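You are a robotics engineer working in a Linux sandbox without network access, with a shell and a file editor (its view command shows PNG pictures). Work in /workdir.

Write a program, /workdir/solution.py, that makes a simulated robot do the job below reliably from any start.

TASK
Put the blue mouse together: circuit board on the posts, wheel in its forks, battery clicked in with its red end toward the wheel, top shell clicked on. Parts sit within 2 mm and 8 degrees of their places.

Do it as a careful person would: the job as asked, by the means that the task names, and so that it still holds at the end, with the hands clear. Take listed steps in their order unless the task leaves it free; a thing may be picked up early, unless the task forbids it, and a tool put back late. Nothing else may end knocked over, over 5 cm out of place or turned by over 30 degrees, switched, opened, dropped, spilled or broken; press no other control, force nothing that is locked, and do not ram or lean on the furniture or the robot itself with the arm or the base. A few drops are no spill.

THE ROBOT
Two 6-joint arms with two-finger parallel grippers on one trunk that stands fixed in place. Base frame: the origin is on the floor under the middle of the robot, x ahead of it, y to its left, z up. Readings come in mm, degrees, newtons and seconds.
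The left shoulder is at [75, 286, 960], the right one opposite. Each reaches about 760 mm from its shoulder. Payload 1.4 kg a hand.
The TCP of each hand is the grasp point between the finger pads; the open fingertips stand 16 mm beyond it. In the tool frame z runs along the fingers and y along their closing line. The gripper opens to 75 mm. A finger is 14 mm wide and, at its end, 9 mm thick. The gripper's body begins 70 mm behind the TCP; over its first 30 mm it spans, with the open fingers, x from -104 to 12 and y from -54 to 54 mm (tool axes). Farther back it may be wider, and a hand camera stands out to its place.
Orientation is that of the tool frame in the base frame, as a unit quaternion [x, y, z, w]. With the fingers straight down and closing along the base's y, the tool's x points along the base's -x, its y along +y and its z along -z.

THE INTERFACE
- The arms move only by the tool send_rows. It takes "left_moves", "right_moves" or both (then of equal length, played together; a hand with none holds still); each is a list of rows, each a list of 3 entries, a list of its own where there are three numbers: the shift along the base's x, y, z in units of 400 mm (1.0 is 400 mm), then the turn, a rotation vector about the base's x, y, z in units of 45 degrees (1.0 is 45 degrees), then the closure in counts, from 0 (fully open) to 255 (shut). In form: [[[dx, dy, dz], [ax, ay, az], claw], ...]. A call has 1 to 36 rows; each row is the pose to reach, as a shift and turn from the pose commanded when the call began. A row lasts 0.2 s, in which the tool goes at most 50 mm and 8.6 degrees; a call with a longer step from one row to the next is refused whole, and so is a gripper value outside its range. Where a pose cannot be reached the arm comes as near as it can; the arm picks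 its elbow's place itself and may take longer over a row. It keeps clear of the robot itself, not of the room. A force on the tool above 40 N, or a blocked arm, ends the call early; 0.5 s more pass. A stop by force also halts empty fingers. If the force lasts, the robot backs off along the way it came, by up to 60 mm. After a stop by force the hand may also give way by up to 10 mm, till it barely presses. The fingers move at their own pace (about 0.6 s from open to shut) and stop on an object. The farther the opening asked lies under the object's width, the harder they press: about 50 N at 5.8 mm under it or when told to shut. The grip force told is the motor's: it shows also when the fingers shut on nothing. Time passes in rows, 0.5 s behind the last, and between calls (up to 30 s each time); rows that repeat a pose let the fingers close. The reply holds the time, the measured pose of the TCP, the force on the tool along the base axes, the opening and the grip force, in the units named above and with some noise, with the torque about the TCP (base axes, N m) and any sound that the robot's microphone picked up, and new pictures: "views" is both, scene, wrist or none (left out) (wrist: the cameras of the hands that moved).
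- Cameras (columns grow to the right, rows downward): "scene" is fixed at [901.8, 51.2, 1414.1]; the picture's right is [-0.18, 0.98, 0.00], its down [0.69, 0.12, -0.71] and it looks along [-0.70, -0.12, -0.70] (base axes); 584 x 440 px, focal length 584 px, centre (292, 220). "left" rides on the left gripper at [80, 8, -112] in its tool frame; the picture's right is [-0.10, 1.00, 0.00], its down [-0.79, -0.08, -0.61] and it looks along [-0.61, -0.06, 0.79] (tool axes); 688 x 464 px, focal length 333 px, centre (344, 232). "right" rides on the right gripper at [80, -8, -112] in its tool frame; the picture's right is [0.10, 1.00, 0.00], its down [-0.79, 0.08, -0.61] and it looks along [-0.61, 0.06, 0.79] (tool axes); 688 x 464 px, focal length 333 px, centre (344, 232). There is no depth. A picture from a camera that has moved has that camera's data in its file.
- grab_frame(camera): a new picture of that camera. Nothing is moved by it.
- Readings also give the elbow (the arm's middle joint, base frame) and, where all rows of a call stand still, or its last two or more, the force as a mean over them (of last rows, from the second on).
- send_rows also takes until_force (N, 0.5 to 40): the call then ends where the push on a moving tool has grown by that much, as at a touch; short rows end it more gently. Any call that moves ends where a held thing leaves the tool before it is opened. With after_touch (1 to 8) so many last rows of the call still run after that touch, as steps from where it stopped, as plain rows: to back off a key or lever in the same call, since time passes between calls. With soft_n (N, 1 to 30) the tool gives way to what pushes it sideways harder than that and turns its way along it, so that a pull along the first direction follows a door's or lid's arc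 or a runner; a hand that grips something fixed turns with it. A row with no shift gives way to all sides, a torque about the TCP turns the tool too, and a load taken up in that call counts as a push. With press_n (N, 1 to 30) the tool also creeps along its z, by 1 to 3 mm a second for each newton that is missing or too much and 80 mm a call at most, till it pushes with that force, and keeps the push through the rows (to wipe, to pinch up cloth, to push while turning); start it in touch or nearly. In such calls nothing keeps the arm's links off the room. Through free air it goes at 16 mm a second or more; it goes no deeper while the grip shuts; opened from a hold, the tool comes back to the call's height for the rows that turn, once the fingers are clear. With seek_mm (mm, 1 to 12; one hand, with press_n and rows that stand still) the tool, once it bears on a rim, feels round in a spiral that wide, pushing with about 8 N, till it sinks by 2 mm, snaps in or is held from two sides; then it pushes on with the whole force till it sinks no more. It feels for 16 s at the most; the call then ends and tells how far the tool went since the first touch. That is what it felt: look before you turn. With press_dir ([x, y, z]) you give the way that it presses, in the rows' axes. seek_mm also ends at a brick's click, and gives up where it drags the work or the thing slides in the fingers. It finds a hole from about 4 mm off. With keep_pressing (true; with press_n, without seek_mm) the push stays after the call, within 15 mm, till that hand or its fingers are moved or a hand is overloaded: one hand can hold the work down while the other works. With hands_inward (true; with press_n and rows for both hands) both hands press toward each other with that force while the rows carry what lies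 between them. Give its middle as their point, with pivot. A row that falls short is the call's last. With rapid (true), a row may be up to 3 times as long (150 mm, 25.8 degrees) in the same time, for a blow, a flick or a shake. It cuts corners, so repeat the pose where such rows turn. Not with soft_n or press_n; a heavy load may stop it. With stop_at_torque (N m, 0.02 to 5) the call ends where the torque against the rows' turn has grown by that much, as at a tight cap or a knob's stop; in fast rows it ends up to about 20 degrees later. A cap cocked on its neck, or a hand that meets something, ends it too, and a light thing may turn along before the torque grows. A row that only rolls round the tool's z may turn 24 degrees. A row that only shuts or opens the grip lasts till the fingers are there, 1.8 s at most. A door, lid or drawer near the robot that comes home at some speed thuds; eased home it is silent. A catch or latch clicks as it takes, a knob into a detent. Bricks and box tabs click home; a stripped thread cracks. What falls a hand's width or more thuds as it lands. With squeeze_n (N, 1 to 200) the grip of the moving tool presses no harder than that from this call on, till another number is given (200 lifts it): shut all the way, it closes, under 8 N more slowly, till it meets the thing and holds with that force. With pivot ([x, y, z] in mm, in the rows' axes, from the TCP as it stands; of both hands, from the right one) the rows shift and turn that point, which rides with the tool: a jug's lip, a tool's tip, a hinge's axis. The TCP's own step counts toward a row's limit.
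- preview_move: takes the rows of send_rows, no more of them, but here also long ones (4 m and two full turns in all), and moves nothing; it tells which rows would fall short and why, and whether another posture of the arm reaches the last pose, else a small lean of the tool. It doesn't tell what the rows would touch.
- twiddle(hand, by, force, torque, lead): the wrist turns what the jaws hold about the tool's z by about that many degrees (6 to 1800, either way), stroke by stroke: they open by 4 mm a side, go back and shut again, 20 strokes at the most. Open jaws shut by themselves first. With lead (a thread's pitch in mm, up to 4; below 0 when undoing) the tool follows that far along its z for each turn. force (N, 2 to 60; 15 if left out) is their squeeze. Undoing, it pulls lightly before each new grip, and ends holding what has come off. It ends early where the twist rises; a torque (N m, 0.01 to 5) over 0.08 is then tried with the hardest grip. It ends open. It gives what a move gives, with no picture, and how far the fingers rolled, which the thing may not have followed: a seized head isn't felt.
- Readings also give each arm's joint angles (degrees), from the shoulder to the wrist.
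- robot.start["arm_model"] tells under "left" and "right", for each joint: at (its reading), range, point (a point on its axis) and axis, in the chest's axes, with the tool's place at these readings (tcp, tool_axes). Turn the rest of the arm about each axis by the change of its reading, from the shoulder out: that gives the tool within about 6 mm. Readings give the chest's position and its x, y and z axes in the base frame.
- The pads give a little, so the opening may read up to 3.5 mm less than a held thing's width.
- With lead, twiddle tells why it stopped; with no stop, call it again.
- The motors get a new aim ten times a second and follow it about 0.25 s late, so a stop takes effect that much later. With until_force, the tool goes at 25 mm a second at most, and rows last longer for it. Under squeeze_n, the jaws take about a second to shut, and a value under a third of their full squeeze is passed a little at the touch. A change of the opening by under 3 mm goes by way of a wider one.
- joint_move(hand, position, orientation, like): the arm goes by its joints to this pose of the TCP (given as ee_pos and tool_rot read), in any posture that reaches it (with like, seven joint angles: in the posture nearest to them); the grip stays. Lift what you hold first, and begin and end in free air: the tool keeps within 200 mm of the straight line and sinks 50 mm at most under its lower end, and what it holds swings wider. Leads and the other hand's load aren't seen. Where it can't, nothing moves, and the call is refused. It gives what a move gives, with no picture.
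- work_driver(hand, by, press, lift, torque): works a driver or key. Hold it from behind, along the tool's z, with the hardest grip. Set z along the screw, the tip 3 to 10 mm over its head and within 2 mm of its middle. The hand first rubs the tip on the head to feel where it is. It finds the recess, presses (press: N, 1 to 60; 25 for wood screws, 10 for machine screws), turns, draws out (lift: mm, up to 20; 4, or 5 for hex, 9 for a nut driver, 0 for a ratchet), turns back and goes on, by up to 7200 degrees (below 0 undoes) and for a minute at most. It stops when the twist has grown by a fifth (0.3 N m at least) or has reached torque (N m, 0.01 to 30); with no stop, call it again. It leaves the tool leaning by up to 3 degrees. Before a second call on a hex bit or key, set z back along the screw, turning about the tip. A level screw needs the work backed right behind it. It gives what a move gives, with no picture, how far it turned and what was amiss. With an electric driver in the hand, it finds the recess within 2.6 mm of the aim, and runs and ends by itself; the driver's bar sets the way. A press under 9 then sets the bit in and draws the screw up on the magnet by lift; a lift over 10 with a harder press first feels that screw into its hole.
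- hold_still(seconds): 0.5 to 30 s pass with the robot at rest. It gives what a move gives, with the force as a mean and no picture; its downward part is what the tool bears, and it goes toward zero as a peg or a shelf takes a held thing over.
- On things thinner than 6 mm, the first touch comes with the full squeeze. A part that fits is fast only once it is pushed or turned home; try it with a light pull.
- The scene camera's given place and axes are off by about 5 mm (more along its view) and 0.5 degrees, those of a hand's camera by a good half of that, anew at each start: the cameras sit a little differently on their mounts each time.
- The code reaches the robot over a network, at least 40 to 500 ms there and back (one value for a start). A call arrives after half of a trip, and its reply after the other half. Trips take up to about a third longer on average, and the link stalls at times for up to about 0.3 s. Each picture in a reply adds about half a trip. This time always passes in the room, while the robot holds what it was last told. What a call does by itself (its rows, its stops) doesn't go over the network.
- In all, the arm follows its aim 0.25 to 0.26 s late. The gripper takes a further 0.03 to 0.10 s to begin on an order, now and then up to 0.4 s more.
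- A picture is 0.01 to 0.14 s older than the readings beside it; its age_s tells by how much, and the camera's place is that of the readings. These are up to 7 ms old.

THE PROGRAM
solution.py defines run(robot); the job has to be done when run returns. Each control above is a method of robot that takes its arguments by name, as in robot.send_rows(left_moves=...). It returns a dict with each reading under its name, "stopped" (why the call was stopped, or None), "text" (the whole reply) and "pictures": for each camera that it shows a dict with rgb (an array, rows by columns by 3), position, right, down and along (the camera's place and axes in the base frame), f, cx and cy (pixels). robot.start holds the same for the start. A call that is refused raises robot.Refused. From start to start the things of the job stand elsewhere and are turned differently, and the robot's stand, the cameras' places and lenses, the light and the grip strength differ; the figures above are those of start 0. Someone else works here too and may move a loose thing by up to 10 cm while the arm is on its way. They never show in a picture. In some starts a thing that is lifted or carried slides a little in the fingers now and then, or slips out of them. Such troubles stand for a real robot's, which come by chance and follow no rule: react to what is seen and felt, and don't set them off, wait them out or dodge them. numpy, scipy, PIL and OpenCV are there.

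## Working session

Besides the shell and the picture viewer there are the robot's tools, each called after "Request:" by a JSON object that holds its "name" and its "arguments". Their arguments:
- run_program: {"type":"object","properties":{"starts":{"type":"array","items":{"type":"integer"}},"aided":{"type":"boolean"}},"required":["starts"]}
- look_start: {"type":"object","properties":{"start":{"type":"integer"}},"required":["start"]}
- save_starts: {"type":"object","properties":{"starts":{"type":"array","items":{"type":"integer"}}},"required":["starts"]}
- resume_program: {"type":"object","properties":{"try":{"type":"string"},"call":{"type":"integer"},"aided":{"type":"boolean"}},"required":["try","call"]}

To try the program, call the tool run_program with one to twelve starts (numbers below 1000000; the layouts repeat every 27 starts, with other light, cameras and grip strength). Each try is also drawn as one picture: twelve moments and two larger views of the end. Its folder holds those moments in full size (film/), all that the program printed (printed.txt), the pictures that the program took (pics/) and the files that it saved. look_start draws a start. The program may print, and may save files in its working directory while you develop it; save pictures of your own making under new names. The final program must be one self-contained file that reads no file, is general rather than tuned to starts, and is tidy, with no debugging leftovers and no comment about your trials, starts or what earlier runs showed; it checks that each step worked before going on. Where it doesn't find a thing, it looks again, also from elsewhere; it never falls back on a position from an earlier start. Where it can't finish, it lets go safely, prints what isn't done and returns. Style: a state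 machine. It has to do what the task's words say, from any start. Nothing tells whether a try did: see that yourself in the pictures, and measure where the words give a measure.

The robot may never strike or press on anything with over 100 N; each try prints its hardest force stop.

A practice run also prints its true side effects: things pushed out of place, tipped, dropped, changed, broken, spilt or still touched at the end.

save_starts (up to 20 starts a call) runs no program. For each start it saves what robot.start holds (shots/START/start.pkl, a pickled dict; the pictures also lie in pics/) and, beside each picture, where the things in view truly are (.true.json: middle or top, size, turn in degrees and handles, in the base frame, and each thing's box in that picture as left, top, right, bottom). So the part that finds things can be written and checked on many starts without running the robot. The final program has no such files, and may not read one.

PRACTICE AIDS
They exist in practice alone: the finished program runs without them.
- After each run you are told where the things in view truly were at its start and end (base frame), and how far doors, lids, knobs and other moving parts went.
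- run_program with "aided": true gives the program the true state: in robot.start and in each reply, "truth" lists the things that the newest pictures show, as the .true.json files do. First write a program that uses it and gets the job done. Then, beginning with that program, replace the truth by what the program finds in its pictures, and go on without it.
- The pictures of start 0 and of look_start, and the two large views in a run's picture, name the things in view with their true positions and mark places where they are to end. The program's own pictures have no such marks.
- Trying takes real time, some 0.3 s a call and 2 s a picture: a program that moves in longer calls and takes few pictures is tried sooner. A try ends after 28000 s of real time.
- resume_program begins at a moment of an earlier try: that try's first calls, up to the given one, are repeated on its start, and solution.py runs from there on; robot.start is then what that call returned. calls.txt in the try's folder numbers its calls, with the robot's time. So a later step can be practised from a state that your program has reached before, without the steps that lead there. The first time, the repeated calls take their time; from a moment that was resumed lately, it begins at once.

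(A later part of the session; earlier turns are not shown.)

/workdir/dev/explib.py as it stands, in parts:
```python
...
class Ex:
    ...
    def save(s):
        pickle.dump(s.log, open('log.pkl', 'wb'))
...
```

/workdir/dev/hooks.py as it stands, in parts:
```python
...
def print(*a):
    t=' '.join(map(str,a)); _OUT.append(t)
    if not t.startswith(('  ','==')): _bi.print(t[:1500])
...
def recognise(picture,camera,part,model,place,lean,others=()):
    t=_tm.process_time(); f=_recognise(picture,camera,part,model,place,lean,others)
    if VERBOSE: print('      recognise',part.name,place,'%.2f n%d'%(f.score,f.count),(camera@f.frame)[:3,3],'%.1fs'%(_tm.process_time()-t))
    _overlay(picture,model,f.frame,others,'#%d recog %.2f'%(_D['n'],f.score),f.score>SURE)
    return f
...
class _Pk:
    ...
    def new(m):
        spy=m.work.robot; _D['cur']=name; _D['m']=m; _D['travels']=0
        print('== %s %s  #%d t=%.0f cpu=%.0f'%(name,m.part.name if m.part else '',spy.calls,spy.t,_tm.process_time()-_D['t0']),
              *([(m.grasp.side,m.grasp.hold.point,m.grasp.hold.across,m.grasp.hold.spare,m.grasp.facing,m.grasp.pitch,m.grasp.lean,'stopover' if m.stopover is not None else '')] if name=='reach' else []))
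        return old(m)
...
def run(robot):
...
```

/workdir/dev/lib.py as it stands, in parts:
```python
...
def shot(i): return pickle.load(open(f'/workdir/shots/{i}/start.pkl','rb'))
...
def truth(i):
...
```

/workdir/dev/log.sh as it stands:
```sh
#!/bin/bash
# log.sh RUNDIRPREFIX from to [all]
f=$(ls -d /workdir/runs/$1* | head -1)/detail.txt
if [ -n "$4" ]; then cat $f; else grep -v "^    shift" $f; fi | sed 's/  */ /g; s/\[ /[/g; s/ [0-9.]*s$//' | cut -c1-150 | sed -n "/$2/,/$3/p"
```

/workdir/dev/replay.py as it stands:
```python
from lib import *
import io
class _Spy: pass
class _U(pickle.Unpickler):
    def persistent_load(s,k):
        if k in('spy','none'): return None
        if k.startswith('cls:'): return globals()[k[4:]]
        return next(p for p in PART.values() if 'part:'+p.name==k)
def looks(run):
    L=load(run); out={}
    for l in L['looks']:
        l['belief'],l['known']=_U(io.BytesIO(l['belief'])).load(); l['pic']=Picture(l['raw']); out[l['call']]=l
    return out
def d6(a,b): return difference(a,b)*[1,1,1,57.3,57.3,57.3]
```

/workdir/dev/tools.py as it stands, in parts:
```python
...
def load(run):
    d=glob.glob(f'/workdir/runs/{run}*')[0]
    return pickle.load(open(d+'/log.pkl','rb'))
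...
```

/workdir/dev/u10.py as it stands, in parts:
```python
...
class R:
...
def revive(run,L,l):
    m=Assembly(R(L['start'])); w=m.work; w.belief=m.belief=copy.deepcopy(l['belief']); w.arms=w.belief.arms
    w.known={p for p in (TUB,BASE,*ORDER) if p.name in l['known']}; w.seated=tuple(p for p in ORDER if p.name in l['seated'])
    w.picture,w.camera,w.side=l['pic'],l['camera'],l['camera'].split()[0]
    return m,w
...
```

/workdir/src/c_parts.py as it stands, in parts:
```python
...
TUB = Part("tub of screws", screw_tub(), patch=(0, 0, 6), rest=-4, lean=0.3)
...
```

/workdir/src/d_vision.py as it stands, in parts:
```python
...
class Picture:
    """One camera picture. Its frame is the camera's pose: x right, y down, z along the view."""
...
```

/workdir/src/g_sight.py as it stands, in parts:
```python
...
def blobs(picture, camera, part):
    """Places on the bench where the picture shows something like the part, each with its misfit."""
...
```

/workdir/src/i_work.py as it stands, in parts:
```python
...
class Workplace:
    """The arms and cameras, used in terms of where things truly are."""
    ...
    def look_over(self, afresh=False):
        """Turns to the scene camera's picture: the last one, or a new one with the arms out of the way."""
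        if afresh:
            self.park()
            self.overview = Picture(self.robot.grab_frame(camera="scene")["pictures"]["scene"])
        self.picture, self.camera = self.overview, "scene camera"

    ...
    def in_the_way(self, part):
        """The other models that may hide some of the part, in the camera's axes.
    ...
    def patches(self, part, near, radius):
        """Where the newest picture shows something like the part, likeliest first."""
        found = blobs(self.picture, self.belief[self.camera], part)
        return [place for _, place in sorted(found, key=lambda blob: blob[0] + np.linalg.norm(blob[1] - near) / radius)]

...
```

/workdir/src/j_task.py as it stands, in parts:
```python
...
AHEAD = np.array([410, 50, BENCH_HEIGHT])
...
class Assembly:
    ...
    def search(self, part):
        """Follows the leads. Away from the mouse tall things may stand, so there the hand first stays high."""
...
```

```bash
cd /workdir; dev/log.sh 037_start9009 '== survey' 'END' | head -70; cat dev/u10.py; for r in runs/*start126 runs/*start45; do echo $r; grep -m1 -B12 "== reach" $r/detail.txt | cut -c1-170; done
```

```text
== survey bottom shell #0 t=0 cpu=0
 recognise tub of screws [315.1 -67.5 766. ] 0.23 n391 [351. -60.5 781.5]
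 recognise tub of screws [451.7 54.1 766. ] 0.35 n305 [437.1 74.5 762.4]
 recognise tub of screws [482.4 480.8 766. ] 0.27 n178 [450.6 479.6 744. ]
 tub of screws NO 0.33 s0.4 d4.1 n303 [437.9 77.2 760. ]
 travel #1 right [250. -360. 1005.] miss [-0.8 1.5 -1.6] q [-18. -19. 114. 71. 86. -17.] F [1. 0.1 1. ]
 travel #2 left [443.6 83.3 955.2] miss [1. 0.5 1.4] q [30. 41. 54. 75. 90. 0.] F [1. -0.7 0.3]
 look #3 left camera fingers 0.59 s1.2 d4.5 n244
 recognise bottom shell [485. 72.7 772.3] 0.74 n440 [489.7 71.2 766. ]
 bottom shell ok *0.74 s1.1 d1.3 n444 [481.2 78. 761.5]
 travel #4 left [464.3 86.9 868.3] miss [-1.5 1. -2.3] q [28. 45. 65. 58. 90. 0.] F [0.2 -0.3 0.8]
 look #5 left camera fingers *0.80 s1.4 d4.6 n242
 recognise bottom shell [471.5 84.1 772.3] 0.72 n673 [479.1 80.6 761.9]
 bottom shell ok *0.72 s1.0 d0.3 n671 [477.2 82.2 761.4]
 bottom shell ok *0.72 s0.3 d0.1 n696 [477. 82.4 761.4]
 tub of screws NO 0.27 s1.8 d20.6 n513 [437.9 77.2 756.6]
 recognise wheel [451.1 155.1 777. ] 0.80 n57 [450.4 155.9 777. ]
 wheel ok *0.79 s0.4 d0.8 n57 [-69.7 1.1 -7.4 0.1 -1. 0.8]
 recognise battery [537.6 46.2 771. ] 0.02 n78 [556.7 32.8 784.7]
 recognise top shell [564.7 -2.2 778. ] 0.92 n196 [572.9 -11.7 761. ]
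 top shell ok *0.93 s0.2 d0.4 n189 [134.5 -0.2 -7.8 -0.3 0.5 -0.2]
 bottom shell ok *0.62 s0.5 d4.4 n101 [477.8 82.6 762.2]
== choose bottom shell #5 t=12 cpu=5
== find circuit board #5 t=12 cpu=5
 travel #6 left [364. 77. 874.2] miss [-1.4 0.7 1.8] q [36. 36. 80. 62. 89. 1.] F [2.8 -1.9 0.1]
 look #7 left camera fingers *0.80 s0.3 d0.1 n242
 recognise circuit board [363.1 86.2 773.2] 0.98 n287 [369.2 81.2 768.5]
 circuit board ok *0.98 s0.8 d4.3 n289 [-76.6 -105.3 0.6 -17.3 -19.2 -96.6]
 tub of screws NO 0.22 s2.9 d34.6 n488 [437.9 77.2 758. ]
 wheel ok *0.52 s0.6 d1.4 n31 | 0.55 s0.2 d1.3 n28 [-69.7 1. -7.6 0.1 -1. 0.8]
== plan circuit board #7 t=17 cpu=7
Setback with the circuit board: there is no way to grasp it.
== recover circuit board #7 t=17 cpu=9
== choose circuit board #7 t=17 cpu=9
== find circuit board #7 t=17 cpu=9
 travel #8 left [370. 83.1 872.2] miss [0.3 1. -0.1] q [34. 36. 81. 62. 89. 1.] F [1.4 -1.5 0.2]
 look #9 left camera fingers *0.82 s0.2 d0.0 n242
 recognise circuit board [363.7 85.9 773.2] 0.97 n288 [369.5 80.9 769.1]
 circuit board ok *0.98 s0.8 d4.2 n286 [-76.3 -103.1 0.7 -16.8 -19.3 -96.5]
 tub of screws NO 0.20 s2.8 d36.3 n511 [437.9 77.2 758.5]
 wheel ok 0.43 s1.9 d2.3 n34 | *0.52 s0.4 d1.4 n33 [-70.3 2.3 -7.5 0.1 -2. 1.4]
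== plan circuit board #9 t=23 cpu=11
Setback with the circuit board: there is no way to grasp it.
== recover circuit board #9 t=23 cpu=14
== choose circuit board #9 t=23 cpu=14
== find circuit board #9 t=23 cpu=14
 travel #10 left [370.2 82.3 872.6] miss [1.7 -0.2 3.3] q [30. 33. 86. 59. 89. 46.] F [2.9 -1.6 -0. ]
 look #11 left camera fingers *0.94 s0.2 d0.0 n242
 recognise circuit board [363.3 86.1 773.2] 0.95 n275 [370.4 82.9 768.7]
 circuit board ok *0.95 s0.6 d3.6 n274 [-77.6 -100.5 0.1 -17.1 -18.7 -96.3]
 bottom shell ok *0.66 s2.0 d3.5 n420 [476.3 81.3 764.3]
 tub of screws NO 0.21 s2.9 d41.3 n505 [437.9 77.2 759.5]
 wheel NO 0.00 s0.0 d0.0 n0 | 0.00 s0.0 d0.0 n0 [-70.2 2. -7.9 0.1 -1.9 1.4]
 recognise wheel [451.9 153.6 777. ] 0.00 n0 [451.9 153.6 777. ]
== plan circuit board #11 t=31 cpu=15
Setback with the circuit board: there is no way to grasp it.
== recover circuit board #11 t=31 cpu=16
== choose circuit board #11 t=31 cpu=16
== find circuit board #11 t=31 cpu=16
 travel #12 left [372.3 85.3 873.7] miss [-0.7 0. 0.6] q [38. 33. 86. 60. 89. -44.] F [0.2 0.1 -0.2]
 look #13 left camera fingers *0.95 s0.2 d0.0 n242
 recognise circuit board [364.5 79.6 773.2] 0.97 n224 [366.6 77.6 770. ]
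 circuit board ok *1.01 s0.8 d3.8 n224 [-75.5 -108.2 0. -15.8 -20.4 -96.5]
 bottom shell ok *0.70 s2.5 d4.6 n683 [474.6 81. 765.4]
 tub of screws NO 0.17 s1.7 d24.6 n627 [437.9 77.2 760.6]
 recognise wheel [451.7 153.5 777. ] 0.62 n69 [448.7 155.2 780.6]
 wheel ok *0.60 s0.2 d0.8 n69 [-69.9 0.9 -7.4 0. -0.2 -0.2]
 top shell ok *1.00 s0.9 d0.3 n226 [134.5 0. -8. -0.1 0.6 -0.1]
== plan circuit board #13 t=38 cpu=20
Setback with the circuit board: there is no way to grasp it.
from u1 import *
import re,time
class R:
    def __init__(s,start): s.start=start
def revive(run,L,l):
    m=Assembly(R(L['start'])); w=m.work; w.belief=m.belief=copy.deepcopy(l['belief']); w.arms=w.belief.arms
    w.known={p for p in (TUB,BASE,*ORDER) if p.name in l['known']}; w.seated=tuple(p for p in ORDER if p.name in l['seated'])
    w.picture,w.camera,w.side=l['pic'],l['camera'],l['camera'].split()[0]
    return m,w
def job(run):
    txt=open('../runs/'+run+'/detail.txt').read(); L=load(run); LL=looks(run); out=[]
    for name in re.findall(r'DROPPED (.*?) f=',txt):
        part=next(p for p in ORDER if p.name==name); c0=int(re.search(r'DROPPED %s.*?== find %s  #(\d+)'%(name,name),txt,re.S).group(1))
        cs=[c for c in LL if c>c0 and LL[c]['state']=='find' and name not in LL[c]['seated']][:3]
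        for c in cs:
            res=[]
            for parent in (BASE.name,'bench'):
                m,w=revive(run,L,LL[c]); w.fallen.add(part); w.known.discard(part); w.belief.parents[name]=parent
                places=w.patches(part,m.home,60)[:1]
                if not places: continue
                f=recognise(w.picture,w.belief[w.camera],part,part.model,places[0],20,w.in_the_way(part))
                ok=w.identify(part,places); res.append('%.2f n%d %s'%(f.score,f.count,ok))
            if res: out.append('%s %s #%d '%(run,name,c)+' | '.join(res))
    return '\n'.join(out)
if __name__=='__main__':
    A=[r for r in sorted(os.listdir('../runs')) if r[:3] in('027','030','031','032') and os.path.exists('../runs/%s/log.pkl'%r)]
    with Pool(4) as p: print('\n'.join(p.map(job,A)))
runs/034_start126
      top shell     ok  *0.86 s0.5 d1.4 n199 [134.5  -0.3  -8.1  -0.3   0.9  -0.4] 0.1s
      bottom shell  ok  *0.77 s1.0 d5.5 n321 [473.8  82.9 761.7] 0.1s
== choose bottom shell  #5 t=11 cpu=3
== find circuit board  #5 t=11 cpu=3
    travel #6 left [371.1  86.1 874.2] miss [ 1.1 -1.3  2.4] q [34. 36. 80. 62. 89.  1.] F [-0.   0.1 -0.6]
    look #7 left camera fingers *0.78 s0.3 d0.1 n275
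      recognise circuit board [358.5  88.1 773.2] 0.85 n382 [364.6  82.7 767.6] 0.4s
      circuit board ok  *0.87 s0.7 d3.7 n375 [ -77.1 -105.4    0.3  -17.5  -19.1  -96.6] 0.3s
      bottom shell  ok  *0.65 s1.9 d2.7 n510 [472.1  81.4 762.7] 0.1s
      wheel         ok  *0.58 s0.7 d0.5 n84 | 0.58 s0.1 d0.4 n84 [-70.    1.3  -7.3   0.1   0.2  -0. ] 0.1s
      battery       ok  *0.79 s0.8 d1.0 n79 [71.8 22.6 -3.2 -0.5  0.1 -0.5] 0.1s
== plan circuit board  #7 t=15 cpu=5
== reach circuit board  #7 t=15 cpu=5 ('left', (0, 6, 10.8), 0, False, -1, -10, 0, '')
runs/026_start45
      top shell     ok  *0.91 s0.4 d1.3 n192 [134.7  -0.1  -8.   -0.2   0.4  -0.2] 0.3s
      bottom shell  ok  *0.70 s1.6 d9.0 n335 [476.8  82.  764.6] 0.2s
== choose bottom shell  #5 t=12 cpu=9
== find circuit board  #5 t=12 cpu=9
    travel #6 left [374.6  97.7 874.2] miss [-0.6 -0.3  2.7] q [32. 35. 83. 60. 89.  1.] F [ 2.7 -1.2 -0.1]
    look #7 left camera fingers *1.01 s0.6 d0.1 n262
      recognise circuit board [363.3  84.8 773.2] 0.95 n367 [368.   80.6 770.4] 0.8s
      circuit board ok  *0.97 s0.7 d3.6 n361 [ -75.9 -106.2    0.1  -17.   -19.   -96.7] 0.9s
      bottom shell  ok  *0.68 s2.1 d2.9 n495 [474.9  79.3 765.3] 0.3s
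      wheel         ok  *0.66 s0.4 d0.3 n81 [-70.    1.1  -7.5   0.1   0.1   0.1] 0.1s
      battery       ok  *0.84 s0.7 d0.5 n78 [71.7 22.7 -3.  -0.1  0.1 -0. ] 0.1s
== plan circuit board  #7 t=20 cpu=11
== reach circuit board  #7 t=20 cpu=11 ('left', (0, 6, 10.8), 0, -1, -10, 0, '')
```

View /workdir/runs/037_start9009/fits0.jpg

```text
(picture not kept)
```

```bash
cd /workdir; cat src/g_sight*; cat dev/u1.py | head -40; ls shots | wc -l; ls runs/037_start9009/pics | head -3
```

```text
# ---------------------------------------------------------------- seeing things

FIT_NOISE = spreads(0.15, 0.25)
# Scores of a fit: enough where the thing is expected, enough anywhere, and beyond doubt.
PLAUSIBLE, SURE, CLEAR = 0.31, 0.39, 0.6


class Sighting:
    """The best fit of a thing's model in a picture, given what is believed plus some slack."""

    def __init__(self, belief, picture, camera, name, model, others=(), slack=0.0):
        self.belief, self.picture, self.camera, self.name = belief, picture, camera, name
        self.model, self.others, self.slack = model, others, slack
        link = belief.between(camera, name)
        self.guess = link.frame
        along = np.r_[self.guess[:3, 3] @ self.guess[:3, :3], 0, 0, 0] * model.size_doubt
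        self.noise = FIT_NOISE + np.outer(along, along)
        self.doubt = belief.doubt(link) + self.noise + slack
        self.firmness = np.linalg.inv(self.doubt)
        self.fit, self.score, self.surprise = None, 0.0, 0.0

    @property
    def merit(self):
        return self.score - 0.002 * self.surprise ** 2

    def settle(self, frame, levels, reaches=(5, 3, 2)):
        """Refines a start from coarse to fine, and keeps the result if it is the best so far."""
        for level in levels:
            fit = refine(level, self.model, frame, self.others, reaches, (self.guess, self.firmness))
            frame, reaches = fit.frame, (2.5, 2)
        step = difference(self.guess, frame)
        surprise = float(np.sqrt(step @ self.firmness @ step))
        if self.fit is None or fit.score - 0.002 * surprise ** 2 > self.merit:
            self.fit, self.score, self.surprise = fit, fit.score, surprise

    def seek(self):
        """Tries the expected pose, then the shifts, turns and distances that the doubt allows."""
        depth = max(self.guess[2, 3], 50)
        blur = np.sqrt(np.trace(self.doubt[:3, :3]) / 3)
        levels = self.picture.pyramid(self.model.length * self.picture.focal / depth)
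        self.settle(self.guess, [self.picture], (4, 2))
        if self.score < CLEAR or blur > 1.5:
            for start in self.starts(levels[0], blur / depth):
                self.settle(start, levels)
        for corner in itertools.product((-1.3, 1.3), repeat=3):
            if self.score < CLEAR - 0.1 and blur > 1:
                start = nudge(self.guess, np.linalg.cholesky(self.doubt)[:, :3] @ corner)
                self.settle(slide(levels[-2:][0], self.model, start, self.others, 6)[0], levels[-2:])
        self.settle(slide(self.picture, self.model, self.fit.frame, self.others, 10, least=10)[0], [self.picture])
        return self

    def starts(self, level, blur):
        def best_of(starts, keep, reach=6):
            tries = [slide(level, self.model, start, self.others, reach) for start in starts]
            return [frame for frame, _ in sorted(tries, key=lambda found: -found[1])[:keep]]

        count = min(int(np.sqrt(self.doubt[5, 5]) * 2.5 / (7 * DEG) + 0.5), 4)
        starts = best_of([self.guess @ pose(rot=turn(7 * DEG * k * Z)) for k in range(-count, count + 1)], 2,
                         int(np.clip(3.5 * blur * level.focal, 4, 60)))
        if blur > 0.015:
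            starts = best_of([pose(scale * start[:3, 3], start[:3, :3]) for start in starts
                              for scale in (0.945, 1, 1.055)], len(starts) + 1)
        if np.sqrt(self.doubt[3, 3] + self.doubt[4, 4]) > 11 * DEG:
            starts = best_of(starts + [start @ pose(rot=turn(np.r_[axis, 0])) for start in starts[:2]
                                       for axis in circle(22 * DEG, 8)], 4)
        return starts

    def accept(self):
        self.belief.loosen(self.name, self.slack)
        pull = self.firmness @ difference(self.guess, self.fit.frame)
        self.belief.absorb(self.camera, self.name, self.fit.frame, self.fit.information, pull, self.noise)


def colour_mask(picture, part, disc):
    """Where the picture has the part's colour; disc makes a round kernel that is so many mm wide."""
    hue, saturation, value = cv2.split(cv2.cvtColor(picture.balanced, cv2.COLOR_RGB2HSV))
    if part is BASE:
        around = cv2.morphologyEx(value, cv2.MORPH_CLOSE, np.ones_like(disc(70)))
        mask = cv2.morphologyEx(np.uint8((value < 0.72 * around) & (saturation < 0.4)), cv2.MORPH_CLOSE, disc(8))
        return cv2.morphologyEx(mask, cv2.MORPH_OPEN, disc(22))
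    middle, spread, least = part.hue
    mask = (np.abs((hue - middle + 180) % 360 - 180) < spread) & (saturation * value > 6) & (saturation > least)
    return cv2.morphologyEx(np.uint8(mask), cv2.MORPH_CLOSE, disc(9))


def blobs(picture, camera, part):
    """Places on the bench where the picture shows something like the part, each with its misfit."""
    height = BENCH_HEIGHT + part.rest + part.patch[2]

    def on_bench(pixel):
        ray = camera[:3, :3] @ picture.ray(pixel)
        depth = (height - camera[2, 3]) / min(ray[2], -0.1)
        return camera[:3, 3] + depth * ray, depth / picture.focal

    def disc(width):
        return cv2.getStructuringElement(cv2.MORPH_ELLIPSE, (int(width / on_bench(picture.centre)[1] / 2) * 2 + 1,) * 2)

    if part is TUB:
        specks = cv2.morphologyEx(picture.smooth.min(2), cv2.MORPH_TOPHAT, disc(8))
        glitter = cv2.GaussianBlur(specks, (0, 0), len(disc(14)))
        rows, columns = np.nonzero((glitter == cv2.dilate(glitter, np.ones_like(disc(80)))) & (glitter > 1))
        found = [(np.log(glitter.max() / glitter[v, u]), on_bench((u, v))[0]) for u, v in zip(columns, rows)]
    else:
        _, _, stats, centres = cv2.connectedComponentsWithStats(colour_mask(picture, part, disc))
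        found = [(abs(np.log(area * scale ** 2 / part.area)), place)
                 for area, (place, scale) in zip(stats[1:, cv2.CC_STAT_AREA], map(on_bench, centres[1:]))]
    return [(misfit, place) for misfit, place in found if misfit < 1.9 and 150 < place[0] < 720 and abs(place[1]) < 600]


def recognise(picture, camera, part, model, place, lean, others=()):
    """Tries the part's model at a place in every heading, and leaning if it may; gives the best fit."""
    view = inverse(camera)
    depth = apply(view, place)[2]
    levels = picture.pyramid(1.5 * model.length * picture.focal / depth)
    reach = int(max(16, 0.22 * model.length) * levels[0].focal / depth) + 2
    firmness = np.linalg.inv(spreads(10, (lean / 2 + 3, lean / 2 + 3, 10)))
    best = None
    slants = np.outer((22, 44, 64, 80), Y) * DEG if part is WHEEL else at_height(circle(22 * DEG, 6), 0)
    for leans in ([0 * Z], slants)[:1 + (lean > 10)]:
        starts = [view @ pose(place, turn(yaw * Z) @ turn(slant)) @ pose(-part.patch)
                  for slant in leans for yaw in np.arange(0, 360, 12) * DEG]
        tries = [slide(levels[0], model, start, others, reach, 10 if part is TUB else 30) for start in starts]
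        for start, _ in sorted(tries, key=lambda found: -found[1])[:5]:
            frame, reaches = start, (5, 3, 2)
            for level in levels:
                fit = refine(level, model, frame, others, reaches, (start, firmness))
                frame, reaches = fit.frame, (3, 2)
            best = fit if best is None or fit.score > best.score else best
        if best.score > CLEAR:
            break
    return best


import sys, os
from replay import *
from multiprocessing import Pool
def setup(l,part):
    b=l['belief']; side=l['camera'].split()[0]
    seated=tuple(p for p in ORDER if p.name in l['seated'])
    model=assembled(seated) if part is BASE else part.model
    others=[(gripper(b.arms[side].opening),b.between(l['camera'],side).frame)]
    others+=[(p.model,b.between(l['camera'],p.name).frame) for p in (TUB,BASE,*ORDER) if p.name in l['known'] and p is not part and not (part is BASE and p in seated)]
    return b,l['pic'],l['camera'],part.name,model,others
def job(run):
    out=[]
    for c,l in looks(run).items():
        if l['state'] not in('carry','align') : continue
        a=setup(l,BASE); held=[p for p in ORDER if l['belief'].parents.get(p.name) in ('left','right')]
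        r=[Sighting(*a,sl).seek() for sl in (0,BASE_SLACKS[0],BASE.spreads(4,4))]
        step=difference(r[0].guess,r[2].fit.frame)
        out.append((run,c,l['state'],held[0].name if held else '',[(s.score,s.surprise) for s in r],np.linalg.norm(apply(r[2].fit.frame,(0,15,10))-apply(r[0].fit.frame,(0,15,10))),np.sqrt(step@r[0].firmness@step),np.sqrt(step@r[1].firmness@step)))
    return out
if __name__=='__main__':
    runs=[r for r in sorted(os.listdir('../runs')) if r[:3] in('022','025','026','027','029') and os.path.exists('../runs/'+r+'/log.pkl')]
    with Pool(4) as p: R=sum(p.map(job,runs),[])
    pickle.dump(R,open('u1.pk','wb'))
    print(len(R))
    for r in R:
        if r[4][2][0]>max(r[4][0][0],r[4][1][0])+0.05 or (r[4][0][0]<0.45 and r[3]!='top shell'): print(r[0],r[1],r[2],r[3],' '.join('%.2f/%.1f'%s for s in r[4]),'d%.1f'%r[5],'s0 %.1f s1 %.1f'%r[6:])
27
000_left.json
000_left.png
000_right.json
```

```bash
cd /workdir; for r in runs/03[3-5]*; do echo -n "$(basename $r) "; grep -m1 "^      tub of screws" $r/detail.txt | cut -c20-120; done
```

```text
033_start111  ok  *0.70 s0.9 d10.0 n356 [528.2 233.2 763. ] 0.1s
033_start112  ok  *0.74 s0.5 d1.5 n315 [526.9 297.7 760.1] 0.1s
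033_start113  ok  *0.73 s0.8 d8.6 n324 [419.2 185.6 758.4] 0.1s
033_start114  ok  *0.81 s0.9 d11.4 n279 [539.1 155.9 757.3] 0.1s
033_start115  ok  *0.67 s0.9 d13.1 n298 [315.7 441.6 757.4] 0.1s
033_start116  ok  *0.65 s1.6 d7.6 n356 [498.1 197.1 758.7] 0.1s
033_start117  ok  *0.82 s0.5 d4.3 n309 [496.7 194.2 758.1] 0.1s
033_start118  ok  *0.80 s0.4 d0.8 n252 [542.3 294.3 760.4] 0.1s
033_start119  ok  *0.75 s0.6 d1.1 n323 [313.5 429.9 759.8] 0.1s
033_start120  ok  *0.80 s0.5 d1.8 n129 [536.8 163.9 760.9] 0.1s
033_start121  ok  *0.80 s0.5 d2.1 n275 [523.9 155.6 758.9] 0.1s
033_start122  ok  *0.78 s0.4 d3.0 n239 [565.4 119.6 761.9] 0.1s
034_start109  ok  *0.64 s1.4 d1.9 n383 [572.7 125.7 758.2] 0.1s
034_start123  ok  *0.68 s0.7 d1.4 n362 [468.4 221.6 760. ] 0.1s
034_start124  ok  *0.76 s0.6 d7.9 n225 [498.6 196.4 758.9] 0.1s
034_start125  ok  *0.68 s1.3 d22.2 n217 [480.4 278.4 755.3] 0.1s
034_start126  ok  *0.69 s0.5 d5.6 n368 [558.  262.  758.2] 0.1s
034_start127  ok  *0.85 s0.3 d3.0 n224 [435.7 195.  761.2] 0.1s
034_start128  ok  *0.71 s1.0 d7.6 n361 [500.4 189.6 758.2] 0.1s
034_start129  ok  *0.89 s0.3 d1.9 n175 [530.8 231.7 760.5] 0.1s
034_start130  ok  *0.71 s0.5 d6.4 n210 [562.3 329.2 762.5] 0.1s
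034_start131  ok  *0.86 s0.5 d3.9 n229 [579.6 129.6 760.3] 0.1s
034_start132  ok  *0.76 s1.3 d10.9 n354 [463.9 159.1 763.3] 0.1s
034_start133  ok  *0.70 s0.3 d2.3 n354 [493.5 191.2 759. ] 0.1s
035_start134  ok  *0.71 s0.8 d8.7 n251 [563.5 123.7 759.2] 0.1s
035_start135  ok  *0.76 s0.7 d2.6 n229 [452.9 158.  760.5] 0.1s
035_start136  ok  *0.65 s0.5 d5.5 n248 [571.1 116.1 762.5] 0.1s
035_start137  ok  *0.71 s1.0 d4.1 n395 [530.9 293.2 759.1] 0.1s
035_start138  ok  *0.88 s0.8 d11.5 n220 [523.6 204.9 758.2] 0.1s
035_start139  ok  *0.73 s0.7 d9.0 n180 [530.5 310.3 759.2] 0.1s
035_start140  ok  *0.77 s1.2 d9.1 n318 [418.3 187.7 762.1] 0.1s
035_start141  ok  *0.69 s0.8 d4.7 n324 [532.3 156.4 760.8] 0.1s
```

View /workdir/runs/037_start9009/pics/000_scene.png

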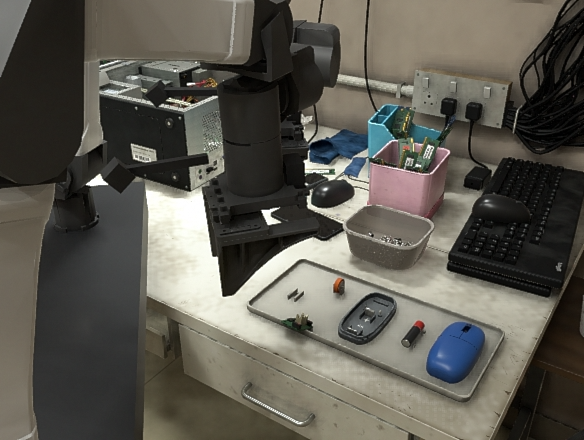

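```bash
cd /workdir; ls runs/036_start1001; ls runs/036_start1001/pics | head -8; ls shots/0; cat dev/replay.py | head -40; python3 -c "
import json;print(json.load(open('shots/0/pics/000_scene.true.json')) if 0 else '')"; ls shots/0/pics
```

```text
calls.txt
film
film.png
pics
printed.txt
solution.py
000_left.json
000_left.png
000_right.json
000_right.png
000_scene.json
000_scene.png
004_left.json
004_left.png
pics
start.pkl
from lib import *
import io
class _Spy: pass
class _U(pickle.Unpickler):
    def persistent_load(s,k):
        if k in('spy','none'): return None
        if k.startswith('cls:'): return globals()[k[4:]]
        return next(p for p in PART.values() if 'part:'+p.name==k)
def looks(run):
    L=load(run); out={}
    for l in L['looks']:
        l['belief'],l['known']=_U(io.BytesIO(l['belief'])).load(); l['pic']=Picture(l['raw']); out[l['call']]=l
    return out
def d6(a,b): return difference(a,b)*[1,1,1,57.3,57.3,57.3]

000_left.json
000_left.png
000_left.true.json
000_right.json
000_right.png
000_right.true.json
000_scene.json
000_scene.png
000_scene.true.json
```

```bash
cd /workdir/dev; cat lib.py | head -30; cat ../runs/036_start1001/pics/000_scene.json; python3 -c "
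import json;d=json.load(open('../shots/0/pics/000_scene.true.json'));print(str(d)[:700])"; sed -n 1,45p ../src/d_vision*; nproc
```

```text
import glob as _g
for _f in sorted(_g.glob('/workdir/src/[a-z]_*.py')): exec(compile(open(_f).read(),_f,'exec'))
from tools import *
np.set_printoptions(precision=2,suppress=True,linewidth=170)
class Fake:
    def __init__(s,start): s.start=start
def shot(i): return pickle.load(open(f'/workdir/shots/{i}/start.pkl','rb'))
import json
NAMES={'mouse circuit board':'board','orange scroll wheel':'wheel','mouse battery':'battery','blue top shell':'top','mouse bottom shell':'base','shallow service tray':'tray'}
def truth(i):
    th={}
    for c in ('left','right','scene'):
        for t in json.load(open(f'/workdir/shots/{i}/pics/000_{c}.true.json'))['things']:
            if t['name'] in NAMES: th[NAMES[t['name']]]=t
    w=th['wheel']; B=pose(w['centre'],turn(w['yaw']*DEG*Z))@pose([70,-35,-13])
    out=dict(base=B,wheel=B@pose([-70,35,13]),battery=B@pose([72,0,7]),top=B@pose([135,0,0]),tub=B@pose([-62,188,-4]))
    if 'top' in th: out['top']=pose(np.array(th['top']['centre'])-[0,0,14],turn(th['top']['yaw']*DEG*Z))
    b=th['board']; out['board']=pose(b['centre'],turn(b['yaw']*DEG*Z))@pose([0,0,-9]); out['tilt']=b['tilt']
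    return out
def overlay(pic,placed,s=2,centre=None,box=None,gamma=.75,spacing=2.0):
    im0=(255*(pic.rgb[:,:,::-1]/255.)**gamma).astype(np.uint8)
    if centre is None: lo=np.array([0.,0]); size=pic.size*s
    else: lo=np.asarray(centre)-np.array(box)/2/s; size=np.array(box)
    im=cv2.warpAffine(im0,np.array([[s,0,-lo[0]*s],[0,s,-lo[1]*s]]),tuple(int(v) for v in size),flags=cv2.INTER_CUBIC)
    for k,(m,f) in enumerate(placed):
        e=Edges(pic,m,f,placed[:k]+placed[k+1:],spacing=spacing)
        if not len(e): continue
        e.scan(3); w=e.match(np.zeros(len(e)),1.2)[1]
        for u,ww in zip((e.pixels-lo)*s,w): cv2.circle(im,tuple(np.round(u*8).astype(int)),6,(0,255,0) if ww>0.2 else (0,0,255),-1,cv2.LINE_AA,3)
    return im
{"position": [1164.6, -614.6, 1564.2], "right": [0.5408, 0.8411, 0.0], "down": [0.4576, -0.2942, -0.839], "along": [-0.7057, 0.4538, -0.5441], "f": 604.4, "cx": 292.0, "cy": 220.0, "age_s": 0.081}{'time_s': 0.0, 'things': [{'name': 'mouse circuit board', 'centre': [544.0, -49.0, 776.0], 'size': [35.0, 36.0, 18.0], 'yaw': 112.0, 'tilt': 17, 'foot_top_z': [760.0, 791.0], 'box': [247, 367, 279, 400]}, {'name': 'orange scroll wheel', 'centre': [350.0, 53.0, 777.0], 'size': [17.0, 24.0, 24.0], 'yaw': -45.0, 'tilt': 15, 'foot_top_z': [763.0, 792.0], 'box': [356, 263, 371, 280]}, {'name': 'mouse battery', 'centre': [425.0, -72.0, 771.0], 'size': [14.0, 50.0, 14.0], 'yaw': -45.0, 'tilt': 11, 'foot_top_z': [763.0, 780.0], 'box': [252, 288, 280, 319]}, {'name': 'blue top shell', 'centre': [470.0, -117.0, 778.0], 'size': [58.0, 116.0, 28.0], 'yaw': -45.0, 'tilt': 0, 'foot_top_z': [764.0, 792.0]
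# ---------------------------------------------------------------- fitting models to pictures

BACKGROUND = np.array([165.0, 165.0, 155.0])
EDGE_SPACING, EDGE_NOISE = 2.5, 1.0     # pixels


def spread_out(counts):
    """For groups of these sizes: each member's group, and its rank in the group."""
    group = np.repeat(np.arange(len(counts)), counts)
    return group, np.arange(len(group)) - (np.cumsum(counts) - counts)[group]


class Picture:
    """One camera picture. Its frame is the camera's pose: x right, y down, z along the view."""

    def __init__(self, data):
        self.rgb = np.ascontiguousarray(data["rgb"])
        self.smooth = cv2.GaussianBlur(self.rgb.astype(np.float32), (0, 0), 0.6)
        axes = np.c_[data["right"], data["down"], data["along"]]
        self.frame = pose(data["position"], Rotation.from_matrix(axes).as_matrix())
        self.focal = float(data["f"])
        self.centre = np.array([data["cx"], data["cy"]], float) - 0.5
        self.size = np.array(self.rgb.shape[1::-1])

    def halved(self):
        small = copy.copy(self)
        vars(small).pop("slopes", None)
        small.smooth, small.balanced = cv2.pyrDown(self.smooth), cv2.pyrDown(self.balanced)
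        small.focal, small.centre, small.size = self.focal / 2, self.centre / 2, (self.size + 1) // 2
        return small

    def balanced(self):
        """The picture without its colour cast."""
        colours = self.smooth[::2, ::2].reshape(-1, 3)
        brightness = colours.sum(1)
        white = np.median(colours[(brightness >= np.percentile(brightness, 60)) & (colours.max(1) < 250)
                                  | (brightness <= np.percentile(brightness, 1))], axis=0) + 1
        return self.smooth * (white.mean() / white)

    def slopes(self):
        soft = cv2.GaussianBlur(self.smooth, (0, 0), 1.0)
        return np.pad(np.dstack(np.gradient(soft, axis=(1, 0))), ((100, 100), (100, 100), (0, 0)))
2
```

```bash
cd /workdir/dev; cat > w1.py <<'E'
from lib import *
import os,re
from multiprocessing import Pool
from PIL import Image
def scenes():
    out={}
    for d in sorted(_g.glob('../runs/*_start*/pics/000_scene.png'))+sorted(_g.glob('../shots/*/pics/000_scene.png')):
        n=int(re.search(r'(?:start|shots/)(\d+)/pics',d).group(1)); out.setdefault(n,d)
    return out
import glob as _g
def scene(path):
    j=json.load(open(path[:-3]+'json')); j['rgb']=np.array(Image.open(path).convert('RGB')); return Picture(j)
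def job(a):
    n,path=a; pic=scene(path); T=truth(n%27); tub=T['tub'][:3,3]
    f=sorted(blobs(pic,pic.frame,TUB),key=lambda b:b[0]+np.linalg.norm(b[1]-AHEAD)/400)
    res=[]
    for m,p in f[:8]:
        fit=recognise(pic,pic.frame,TUB,TUB.model,p,0.3); res.append((fit.score,np.linalg.norm((pic.frame@fit.frame)[:2,3]-tub[:2])<45,m))
    return n,res
if __name__=='__main__':
    with Pool(2) as p: R=p.map(job,sorted(scenes().items()))
    false=[]
    for n,res in R:
        k=[i for i,r in enumerate(res) if r[1]]; false+= [r[0] for r in res if not r[1]]
        if not k or k[0]>1 or res[k[0]][0]<0.55: print(n,n%27,' '.join('%s%.2f(%.1f)'%('*'*int(r[1]),r[0],r[2]) for r in res))
    print(len(R),'false top',np.sort(false)[-10:])
E
time python3 w1.py
```

```text
1 1 *0.39(0.0) 0.15(1.2) 0.26(0.8) 0.24(1.0) 0.20(1.4) 0.25(1.7) 0.30(1.2) 0.29(1.1)
5005 10 0.17(0.3) 0.24(0.4) 0.21(0.6) 0.21(0.3) 0.09(0.4) 0.18(0.6) 0.19(0.8) 0.06(0.6)
9009 18 0.24(0.6) 0.35(1.0) 0.27(0.3) 0.30(1.1) *0.63(0.7) *0.27(0.8) 0.22(0.6) 0.37(0.3)
77 false top [0.53 0.53 0.54 0.54 0.55 0.56 0.56 0.57 0.58 0.59]
real	1m9.042s
user	2m10.154s
sys	0m0.373s
```

```bash
cd /workdir/dev; python3 - <<'E'
from PIL import Image
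a=[Image.open(p) for p in ('../runs/036_start5005/pics/000_scene.png','../shots/1/pics/000_scene.png')]
im=Image.new('RGB',(1168,440)); im.paste(a[0],(0,0)); im.paste(a[1],(584,0)); im.save('../view/a.png')
E
ls ../runs/036_start5005/pics | head -12
```

```text
000_left.json
000_left.png
000_right.json
000_right.png
000_scene.json
000_scene.png
004_left.json
004_left.png
006_left.json
006_left.png
009_left.json
009_left.png
```

View /workdir/view/a.png

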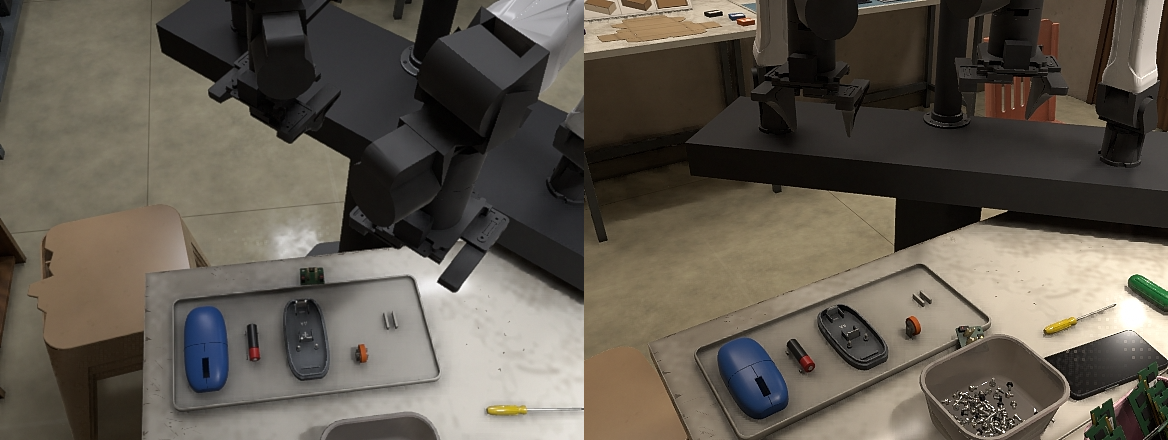

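```bash
cd /workdir/dev; cat > w2.py <<'E'
from w1 import *
from replay import looks
from u10 import revive,R
S0=shot(0)
def job(a):
    n,path=a; j=json.load(open(path[:-3]+'json')); j['rgb']=np.array(Image.open(path).convert('RGB'))
    st=dict(S0); st['pictures']=dict(S0['pictures'],scene=j); w=Workplace(R(st)); T=truth(n%27); tub=T['tub'][:3,3]
    w.look_over(); res=[]
    for p in w.patches(TUB,T['base'][:3,3],400)[:8]:
        fit=recognise(w.picture,w.picture.frame,TUB,TUB.model,p,0.3); fr=w.picture.frame@fit.frame; c=w.picture.frame[:3,3]
        q=c+(fr[:3,3]-c)*(760-c[2])/(fr[2,3]-c[2])
        res.append((fit.score,np.linalg.norm(q[:2]-tub[:2]),np.linalg.norm(q[:2]-T['base'][:2,3]),fit.count))
    return n,res
def job2(run):
    L=load(run); LL=looks(run); n=int(run.split('start')[1]); T=truth(n%27); tub=T['tub'][:3,3]; out=[]
    for c in [c for c in LL if LL[c]['state'] in('survey','find')][:4]:
        m,w=revive(run,L,LL[c]); w.known.discard(TUB); res=[]
        for p in w.patches(TUB,T['base'][:3,3],400)[:3]:
            cam=w.belief[w.camera]; fit=recognise(w.picture,cam,TUB,TUB.model,p,0.3,w.in_the_way(TUB)); fr=cam@fit.frame; c0=cam[:3,3]
            q=c0+(fr[:3,3]-c0)*(760-c0[2])/(fr[2,3]-c0[2])
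            res.append('%s%.2f'%('*'*int(np.linalg.norm(q[:2]-tub[:2])<40),fit.score))
        out.append('#%d '%c+' '.join(res))
    return run+' '+' | '.join(out)
if __name__=='__main__':
    with Pool(2) as p:
        Rr=p.map(job,sorted(scenes().items()))
        for n,res in Rr:
            bad=[r for r in res if r[1]>40 and r[0]>0.4]; good=[(i,r[0]) for i,r in enumerate(res) if r[1]<40 and r[0]>0.5]
            if bad or not good or good[0][0]>1: print(n,n%27,'good',good[:1],'bad',np.round(bad,2).tolist())
        A=[r for r in sorted(os.listdir('../runs')) if r[:3] in('033','034','037') and os.path.exists('../runs/%s/log.pkl'%r)]
        print('\n'.join(p.map(job2,A)))
E
time python3 w2.py
```

```text
0 0 good [(0, 0.6365848141382136)] bad [[0.54, 189.67, 387.15, 161.0]]
1 1 good [] bad []
2 2 good [(0, 0.6456460591872057)] bad [[0.5, 186.95, 380.91, 129.0]]
3 3 good [(0, 0.7148938900807604)] bad [[0.45, 203.4, 400.52, 319.0]]
4 4 good [(0, 0.696404590312896)] bad [[0.45, 222.79, 419.4, 146.0]]
5 5 good [(0, 0.632600613955801)] bad [[0.43, 213.65, 411.28, 291.0]]
6 6 good [(0, 0.6786339702517702)] bad [[0.57, 183.38, 380.4, 202.0], [0.46, 255.66, 426.45, 132.0], [0.42, 187.7, 380.01, 203.0]]
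9 9 good [(0, 0.6944573336485185)] bad [[0.51, 197.18, 393.64, 188.0]]
10 10 good [(0, 0.6594886867947742)] bad [[0.51, 184.91, 380.37, 129.0]]
12 12 good [(0, 0.6598442723704212)] bad [[0.44, 253.44, 449.78, 129.0]]
15 15 good [(0, 0.6429950174139495)] bad [[0.47, 175.17, 372.3, 109.0]]
16 16 good [(0, 0.7300022969785749)] bad [[0.44, 256.2, 432.14, 166.0], [0.48, 207.44, 404.13, 223.0], [0.43, 254.02, 429.53, 166.0], [0.46, 200.52, 398.02, 216.0]]
18 18 good [(0, 0.751847851373295)] bad [[0.42, 273.48, 471.16, 100.0]]
19 19 good [(0, 0.7796206249815043)] bad [[0.41, 257.14, 426.97, 163.0]]
20 20 good [(0, 0.7537267225416817)] bad [[0.46, 207.9, 404.16, 296.0], [0.42, 144.64, 291.92, 224.0]]
21 21 good [(0, 0.5722918786343817)] bad [[0.43, 121.5, 276.13, 103.0], [0.42, 137.24, 235.01, 172.0]]
23 23 good [(0, 0.7955392295098256)] bad [[0.42, 231.22, 410.64, 92.0], [0.48, 147.82, 342.95, 136.0]]
24 24 good [(0, 0.5920608828617703)] bad [[0.41, 255.58, 429.68, 131.0], [0.48, 213.05, 406.78, 107.0]]
25 25 good [(0, 0.5563686758788644)] bad [[0.44, 154.44, 318.82, 177.0]]
26 26 good [(0, 0.8903559083163001)] bad [[0.45, 204.59, 402.35, 215.0]]
54 0 good [(0, 0.668111010747983)] bad [[0.47, 251.95, 424.92, 232.0], [0.41, 181.06, 374.96, 267.0], [0.42, 202.11, 397.29, 271.0]]
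59 5 good [(0, 0.6535797437800266)] bad [[0.52, 189.64, 386.23, 214.0]]
62 8 good [(0, 0.5867984083750238)] bad [[0.43, 251.84, 428.76, 138.0]]
64 10 good [(0, 0.6080413494447705)] bad [[0.53, 186.98, 380.54, 92.0]]
109 1 good [(0, 0.6637950180717349)] bad [[0.59, 191.51, 387.9, 200.0]]
112 4 good [(0, 0.7371604649840072)] bad [[0.4, 243.6, 414.15, 130.0]]
113 5 good [(0, 0.6079424604232124)] bad [[0.46, 197.4, 392.99, 224.0], [0.49, 259.16, 434.86, 171.0]]
114 6 good [(0, 0.8061304916947073)] bad [[0.42, 216.23, 413.95, 202.0]]
117 9 good [(0, 0.8289692761186418)] bad [[0.44, 218.04, 414.98, 195.0]]
118 10 good [(0, 0.7882512541018097)] bad [[0.46, 190.23, 387.64, 290.0]]
119 11 good [(0, 0.7551340298628637)] bad [[0.55, 173.94, 270.59, 178.0]]
120 12 good [(0, 0.7298601233257576)] bad [[0.4, 124.71, 288.06, 117.0]]
121 13 good [(0, 0.8076991169751072)] bad [[0.51, 205.44, 402.46, 229.0]]
123 15 good [(0, 0.6663828937848753)] bad [[0.58, 189.53, 386.93, 143.0]]
124 16 good [(0, 0.734016899712163)] bad [[0.44, 224.62, 421.07, 258.0], [0.45, 202.76, 399.17, 243.0], [0.46, 259.13, 429.43, 210.0]]
127 19 good [(0, 0.8483475559828986)] bad [[0.53, 213.21, 410.52, 229.0]]
128 20 good [(0, 0.7118247043813672)] bad [[0.45, 242.12, 422.77, 188.0]]
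129 21 good [(0, 0.7998589511746138)] bad [[0.41, 123.71, 278.8, 117.0], [0.4, 187.68, 260.8, 111.0]]
131 23 good [(0, 0.8647983360854765)] bad [[0.46, 238.67, 436.26, 268.0]]
134 26 good [(0, 0.7260615484710112)] bad [[0.45, 239.87, 437.13, 220.0]]
135 0 good [(0, 0.7530532387750272)] bad [[0.5, 264.51, 434.2, 185.0], [0.47, 195.73, 388.44, 228.0], [0.43, 242.71, 438.23, 161.0]]
137 2 good [(0, 0.5689734584597455)] bad [[0.56, 182.15, 378.76, 152.0]]
138 3 good [(0, 0.866698069823296)] bad [[0.53, 178.01, 375.67, 208.0]]
140 5 good [(0, 0.7925162099639922)] bad [[0.46, 197.31, 393.56, 307.0], [0.52, 223.68, 421.03, 218.0]]
141 6 good [(0, 0.6906117949581949)] bad [[0.47, 206.41, 403.27, 162.0]]
1001 2 good [(0, 0.785788720963055)] bad [[0.41, 203.65, 31.64, 192.0], [0.54, 237.26, 432.49, 84.0]]
3003 6 good [(0, 0.6770194933344125)] bad [[0.52, 208.1, 404.05, 168.0]]
5005 10 good [] bad []
6006 12 good [(0, 0.761347631821937)] bad [[0.43, 150.16, 346.43, 139.0]]
7007 14 good [(0, 0.5862986017979037)] bad [[0.52, 205.4, 400.32, 172.0]]
8008 16 good [(0, 0.65557324684594)] bad [[0.49, 226.82, 410.52, 96.0], [0.4, 123.6, 271.85, 343.0]]
9009 18 good [(3, 0.6338731250071256)] bad []
10010 20 good [(0, 0.8631149711774182)] bad [[0.56, 233.84, 431.36, 220.0]]
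11011 22 good [(0, 0.560411007142629)] bad [[0.43, 199.17, 395.59, 109.0]]
033_start111 #3 *0.33 0.25 0.20 | #5 *0.32 0.16 0.25 | #7 0.25 0.43 0.04 | #73 *0.33 0.12 0.16
033_start112 #3 *0.47 0.22 0.26 | #5 *0.36 0.22 0.19 | #7 *0.37 0.30 0.11 | #43 *0.41 0.14 0.20
033_start113 #3 *0.38 0.27 0.18 | #5 *0.24 0.19 0.36 | #7 0.10 0.00 0.20 | #43 *0.32 0.23 0.14
033_start114 #3 *0.31 0.21 0.17 | #5 *0.31 0.21 0.21 | #7 0.29 0.12 0.21 | #71 *0.32 0.25 0.26
033_start115 #3 0.13 0.28 0.15 | #5 0.20 0.22 0.08 | #7 0.20 0.36 0.20 | #9 0.21 0.17 0.14
033_start116 #3 *0.47 0.34 0.22 | #5 *0.29 0.23 0.26 | #7 0.21 0.42 0.16 | #46 *0.50 0.25 0.34
033_start117 #3 *0.50 *0.39 0.18 | #5 *0.51 0.12 0.20 | #7 0.13 0.19 0.11 | #50 *0.40 0.26 0.30
033_start118 #3 *0.42 0.26 0.22 | #5 *0.48 0.21 0.18 | #7 0.24 0.14 0.13 | #63 *0.45 0.14 0.25
033_start119 #3 *0.29 0.22 0.17 | #5 0.21 0.16 0.07 | #7 *0.37 0.32 0.26 | #46 *0.32 0.23 0.24
033_start120 #3 0.41 0.18 0.15 | #5 0.08 0.20 0.16 | #8 0.24 0.33 0.17 | #49 *0.63 0.16 0.16
033_start121 #3 *0.42 0.19 0.19 | #5 *0.42 0.26 0.13 | #7 0.26 0.34 0.16 | #46 *0.39 0.24 0.27
033_start122 #3 *0.50 *0.52 0.34 | #5 *0.55 0.30 0.23 | #7 *0.53 0.55 0.41 | #45 *0.66 0.20 0.26
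034_start109 #3 0.52 0.30 0.33 | #5 *0.58 0.28 0.22 | #7 *0.53 *0.40 0.23 | #34 *0.55 0.33 0.20
034_start123 #3 *0.37 0.16 0.27 | #5 *0.59 0.23 0.30 | #7 0.24 0.13 0.21 | #47 *0.51 0.21 0.17
034_start124 #3 *0.41 0.22 0.21 | #5 *0.25 0.24 0.16 | #7 0.24 0.17 0.19 | #155 *0.35 0.20 0.21
034_start125 #3 *0.54 0.20 0.22 | #5 *0.52 0.29 0.28 | #7 *0.58 0.21 0.36 | #48 *0.49 0.12 0.16
034_start126 #3 *0.40 0.31 0.28 | #5 *0.48 0.30 0.21 | #7 0.26 0.15 0.10 | #45 *0.42 0.19 0.13
034_start127 #3 *0.60 0.18 0.23 | #5 *0.52 0.30 0.42 | #7 *0.56 0.32 0.17 | #46 *0.38 0.32 0.33
034_start128 #3 *0.41 0.20 0.20 | #5 *0.44 0.28 0.15 | #7 0.24 0.14 *0.36 | #52 *0.36 0.18 0.36
034_start129 #3 *0.41 0.28 0.22 | #5 *0.52 0.29 0.23 | #7 *0.34 0.39 0.09 | #13 0.29 0.19 0.13
034_start130 #3 *0.28 0.23 0.34 | #5 *0.29 0.21 0.24 | #7 0.24 *0.54 0.17 | #41 *0.46 0.14 0.32
034_start131 #3 *0.42 0.20 0.17 | #5 0.14 0.32 0.18 | #7 *0.34 0.37 0.11 | #52 *0.60 0.17 0.39
034_start132 #3 *0.28 0.33 0.18 | #5 0.11 0.28 0.23 | #7 *0.58 0.00 0.11 | #13 0.27 0.00 *0.56
034_start133 #3 *0.42 0.34 0.20 | #5 0.08 0.19 0.23 | #7 0.41 *0.58 0.20 | #61 *0.41 0.28 0.22
037_start9009 #3 *0.44 0.14 0.18 | #5 *0.55 0.30 0.22 | #7 0.25 0.13 0.14 | #9 0.32 0.18 0.23
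real	2m5.408s
user	3m57.782s
sys	0m1.797s
```

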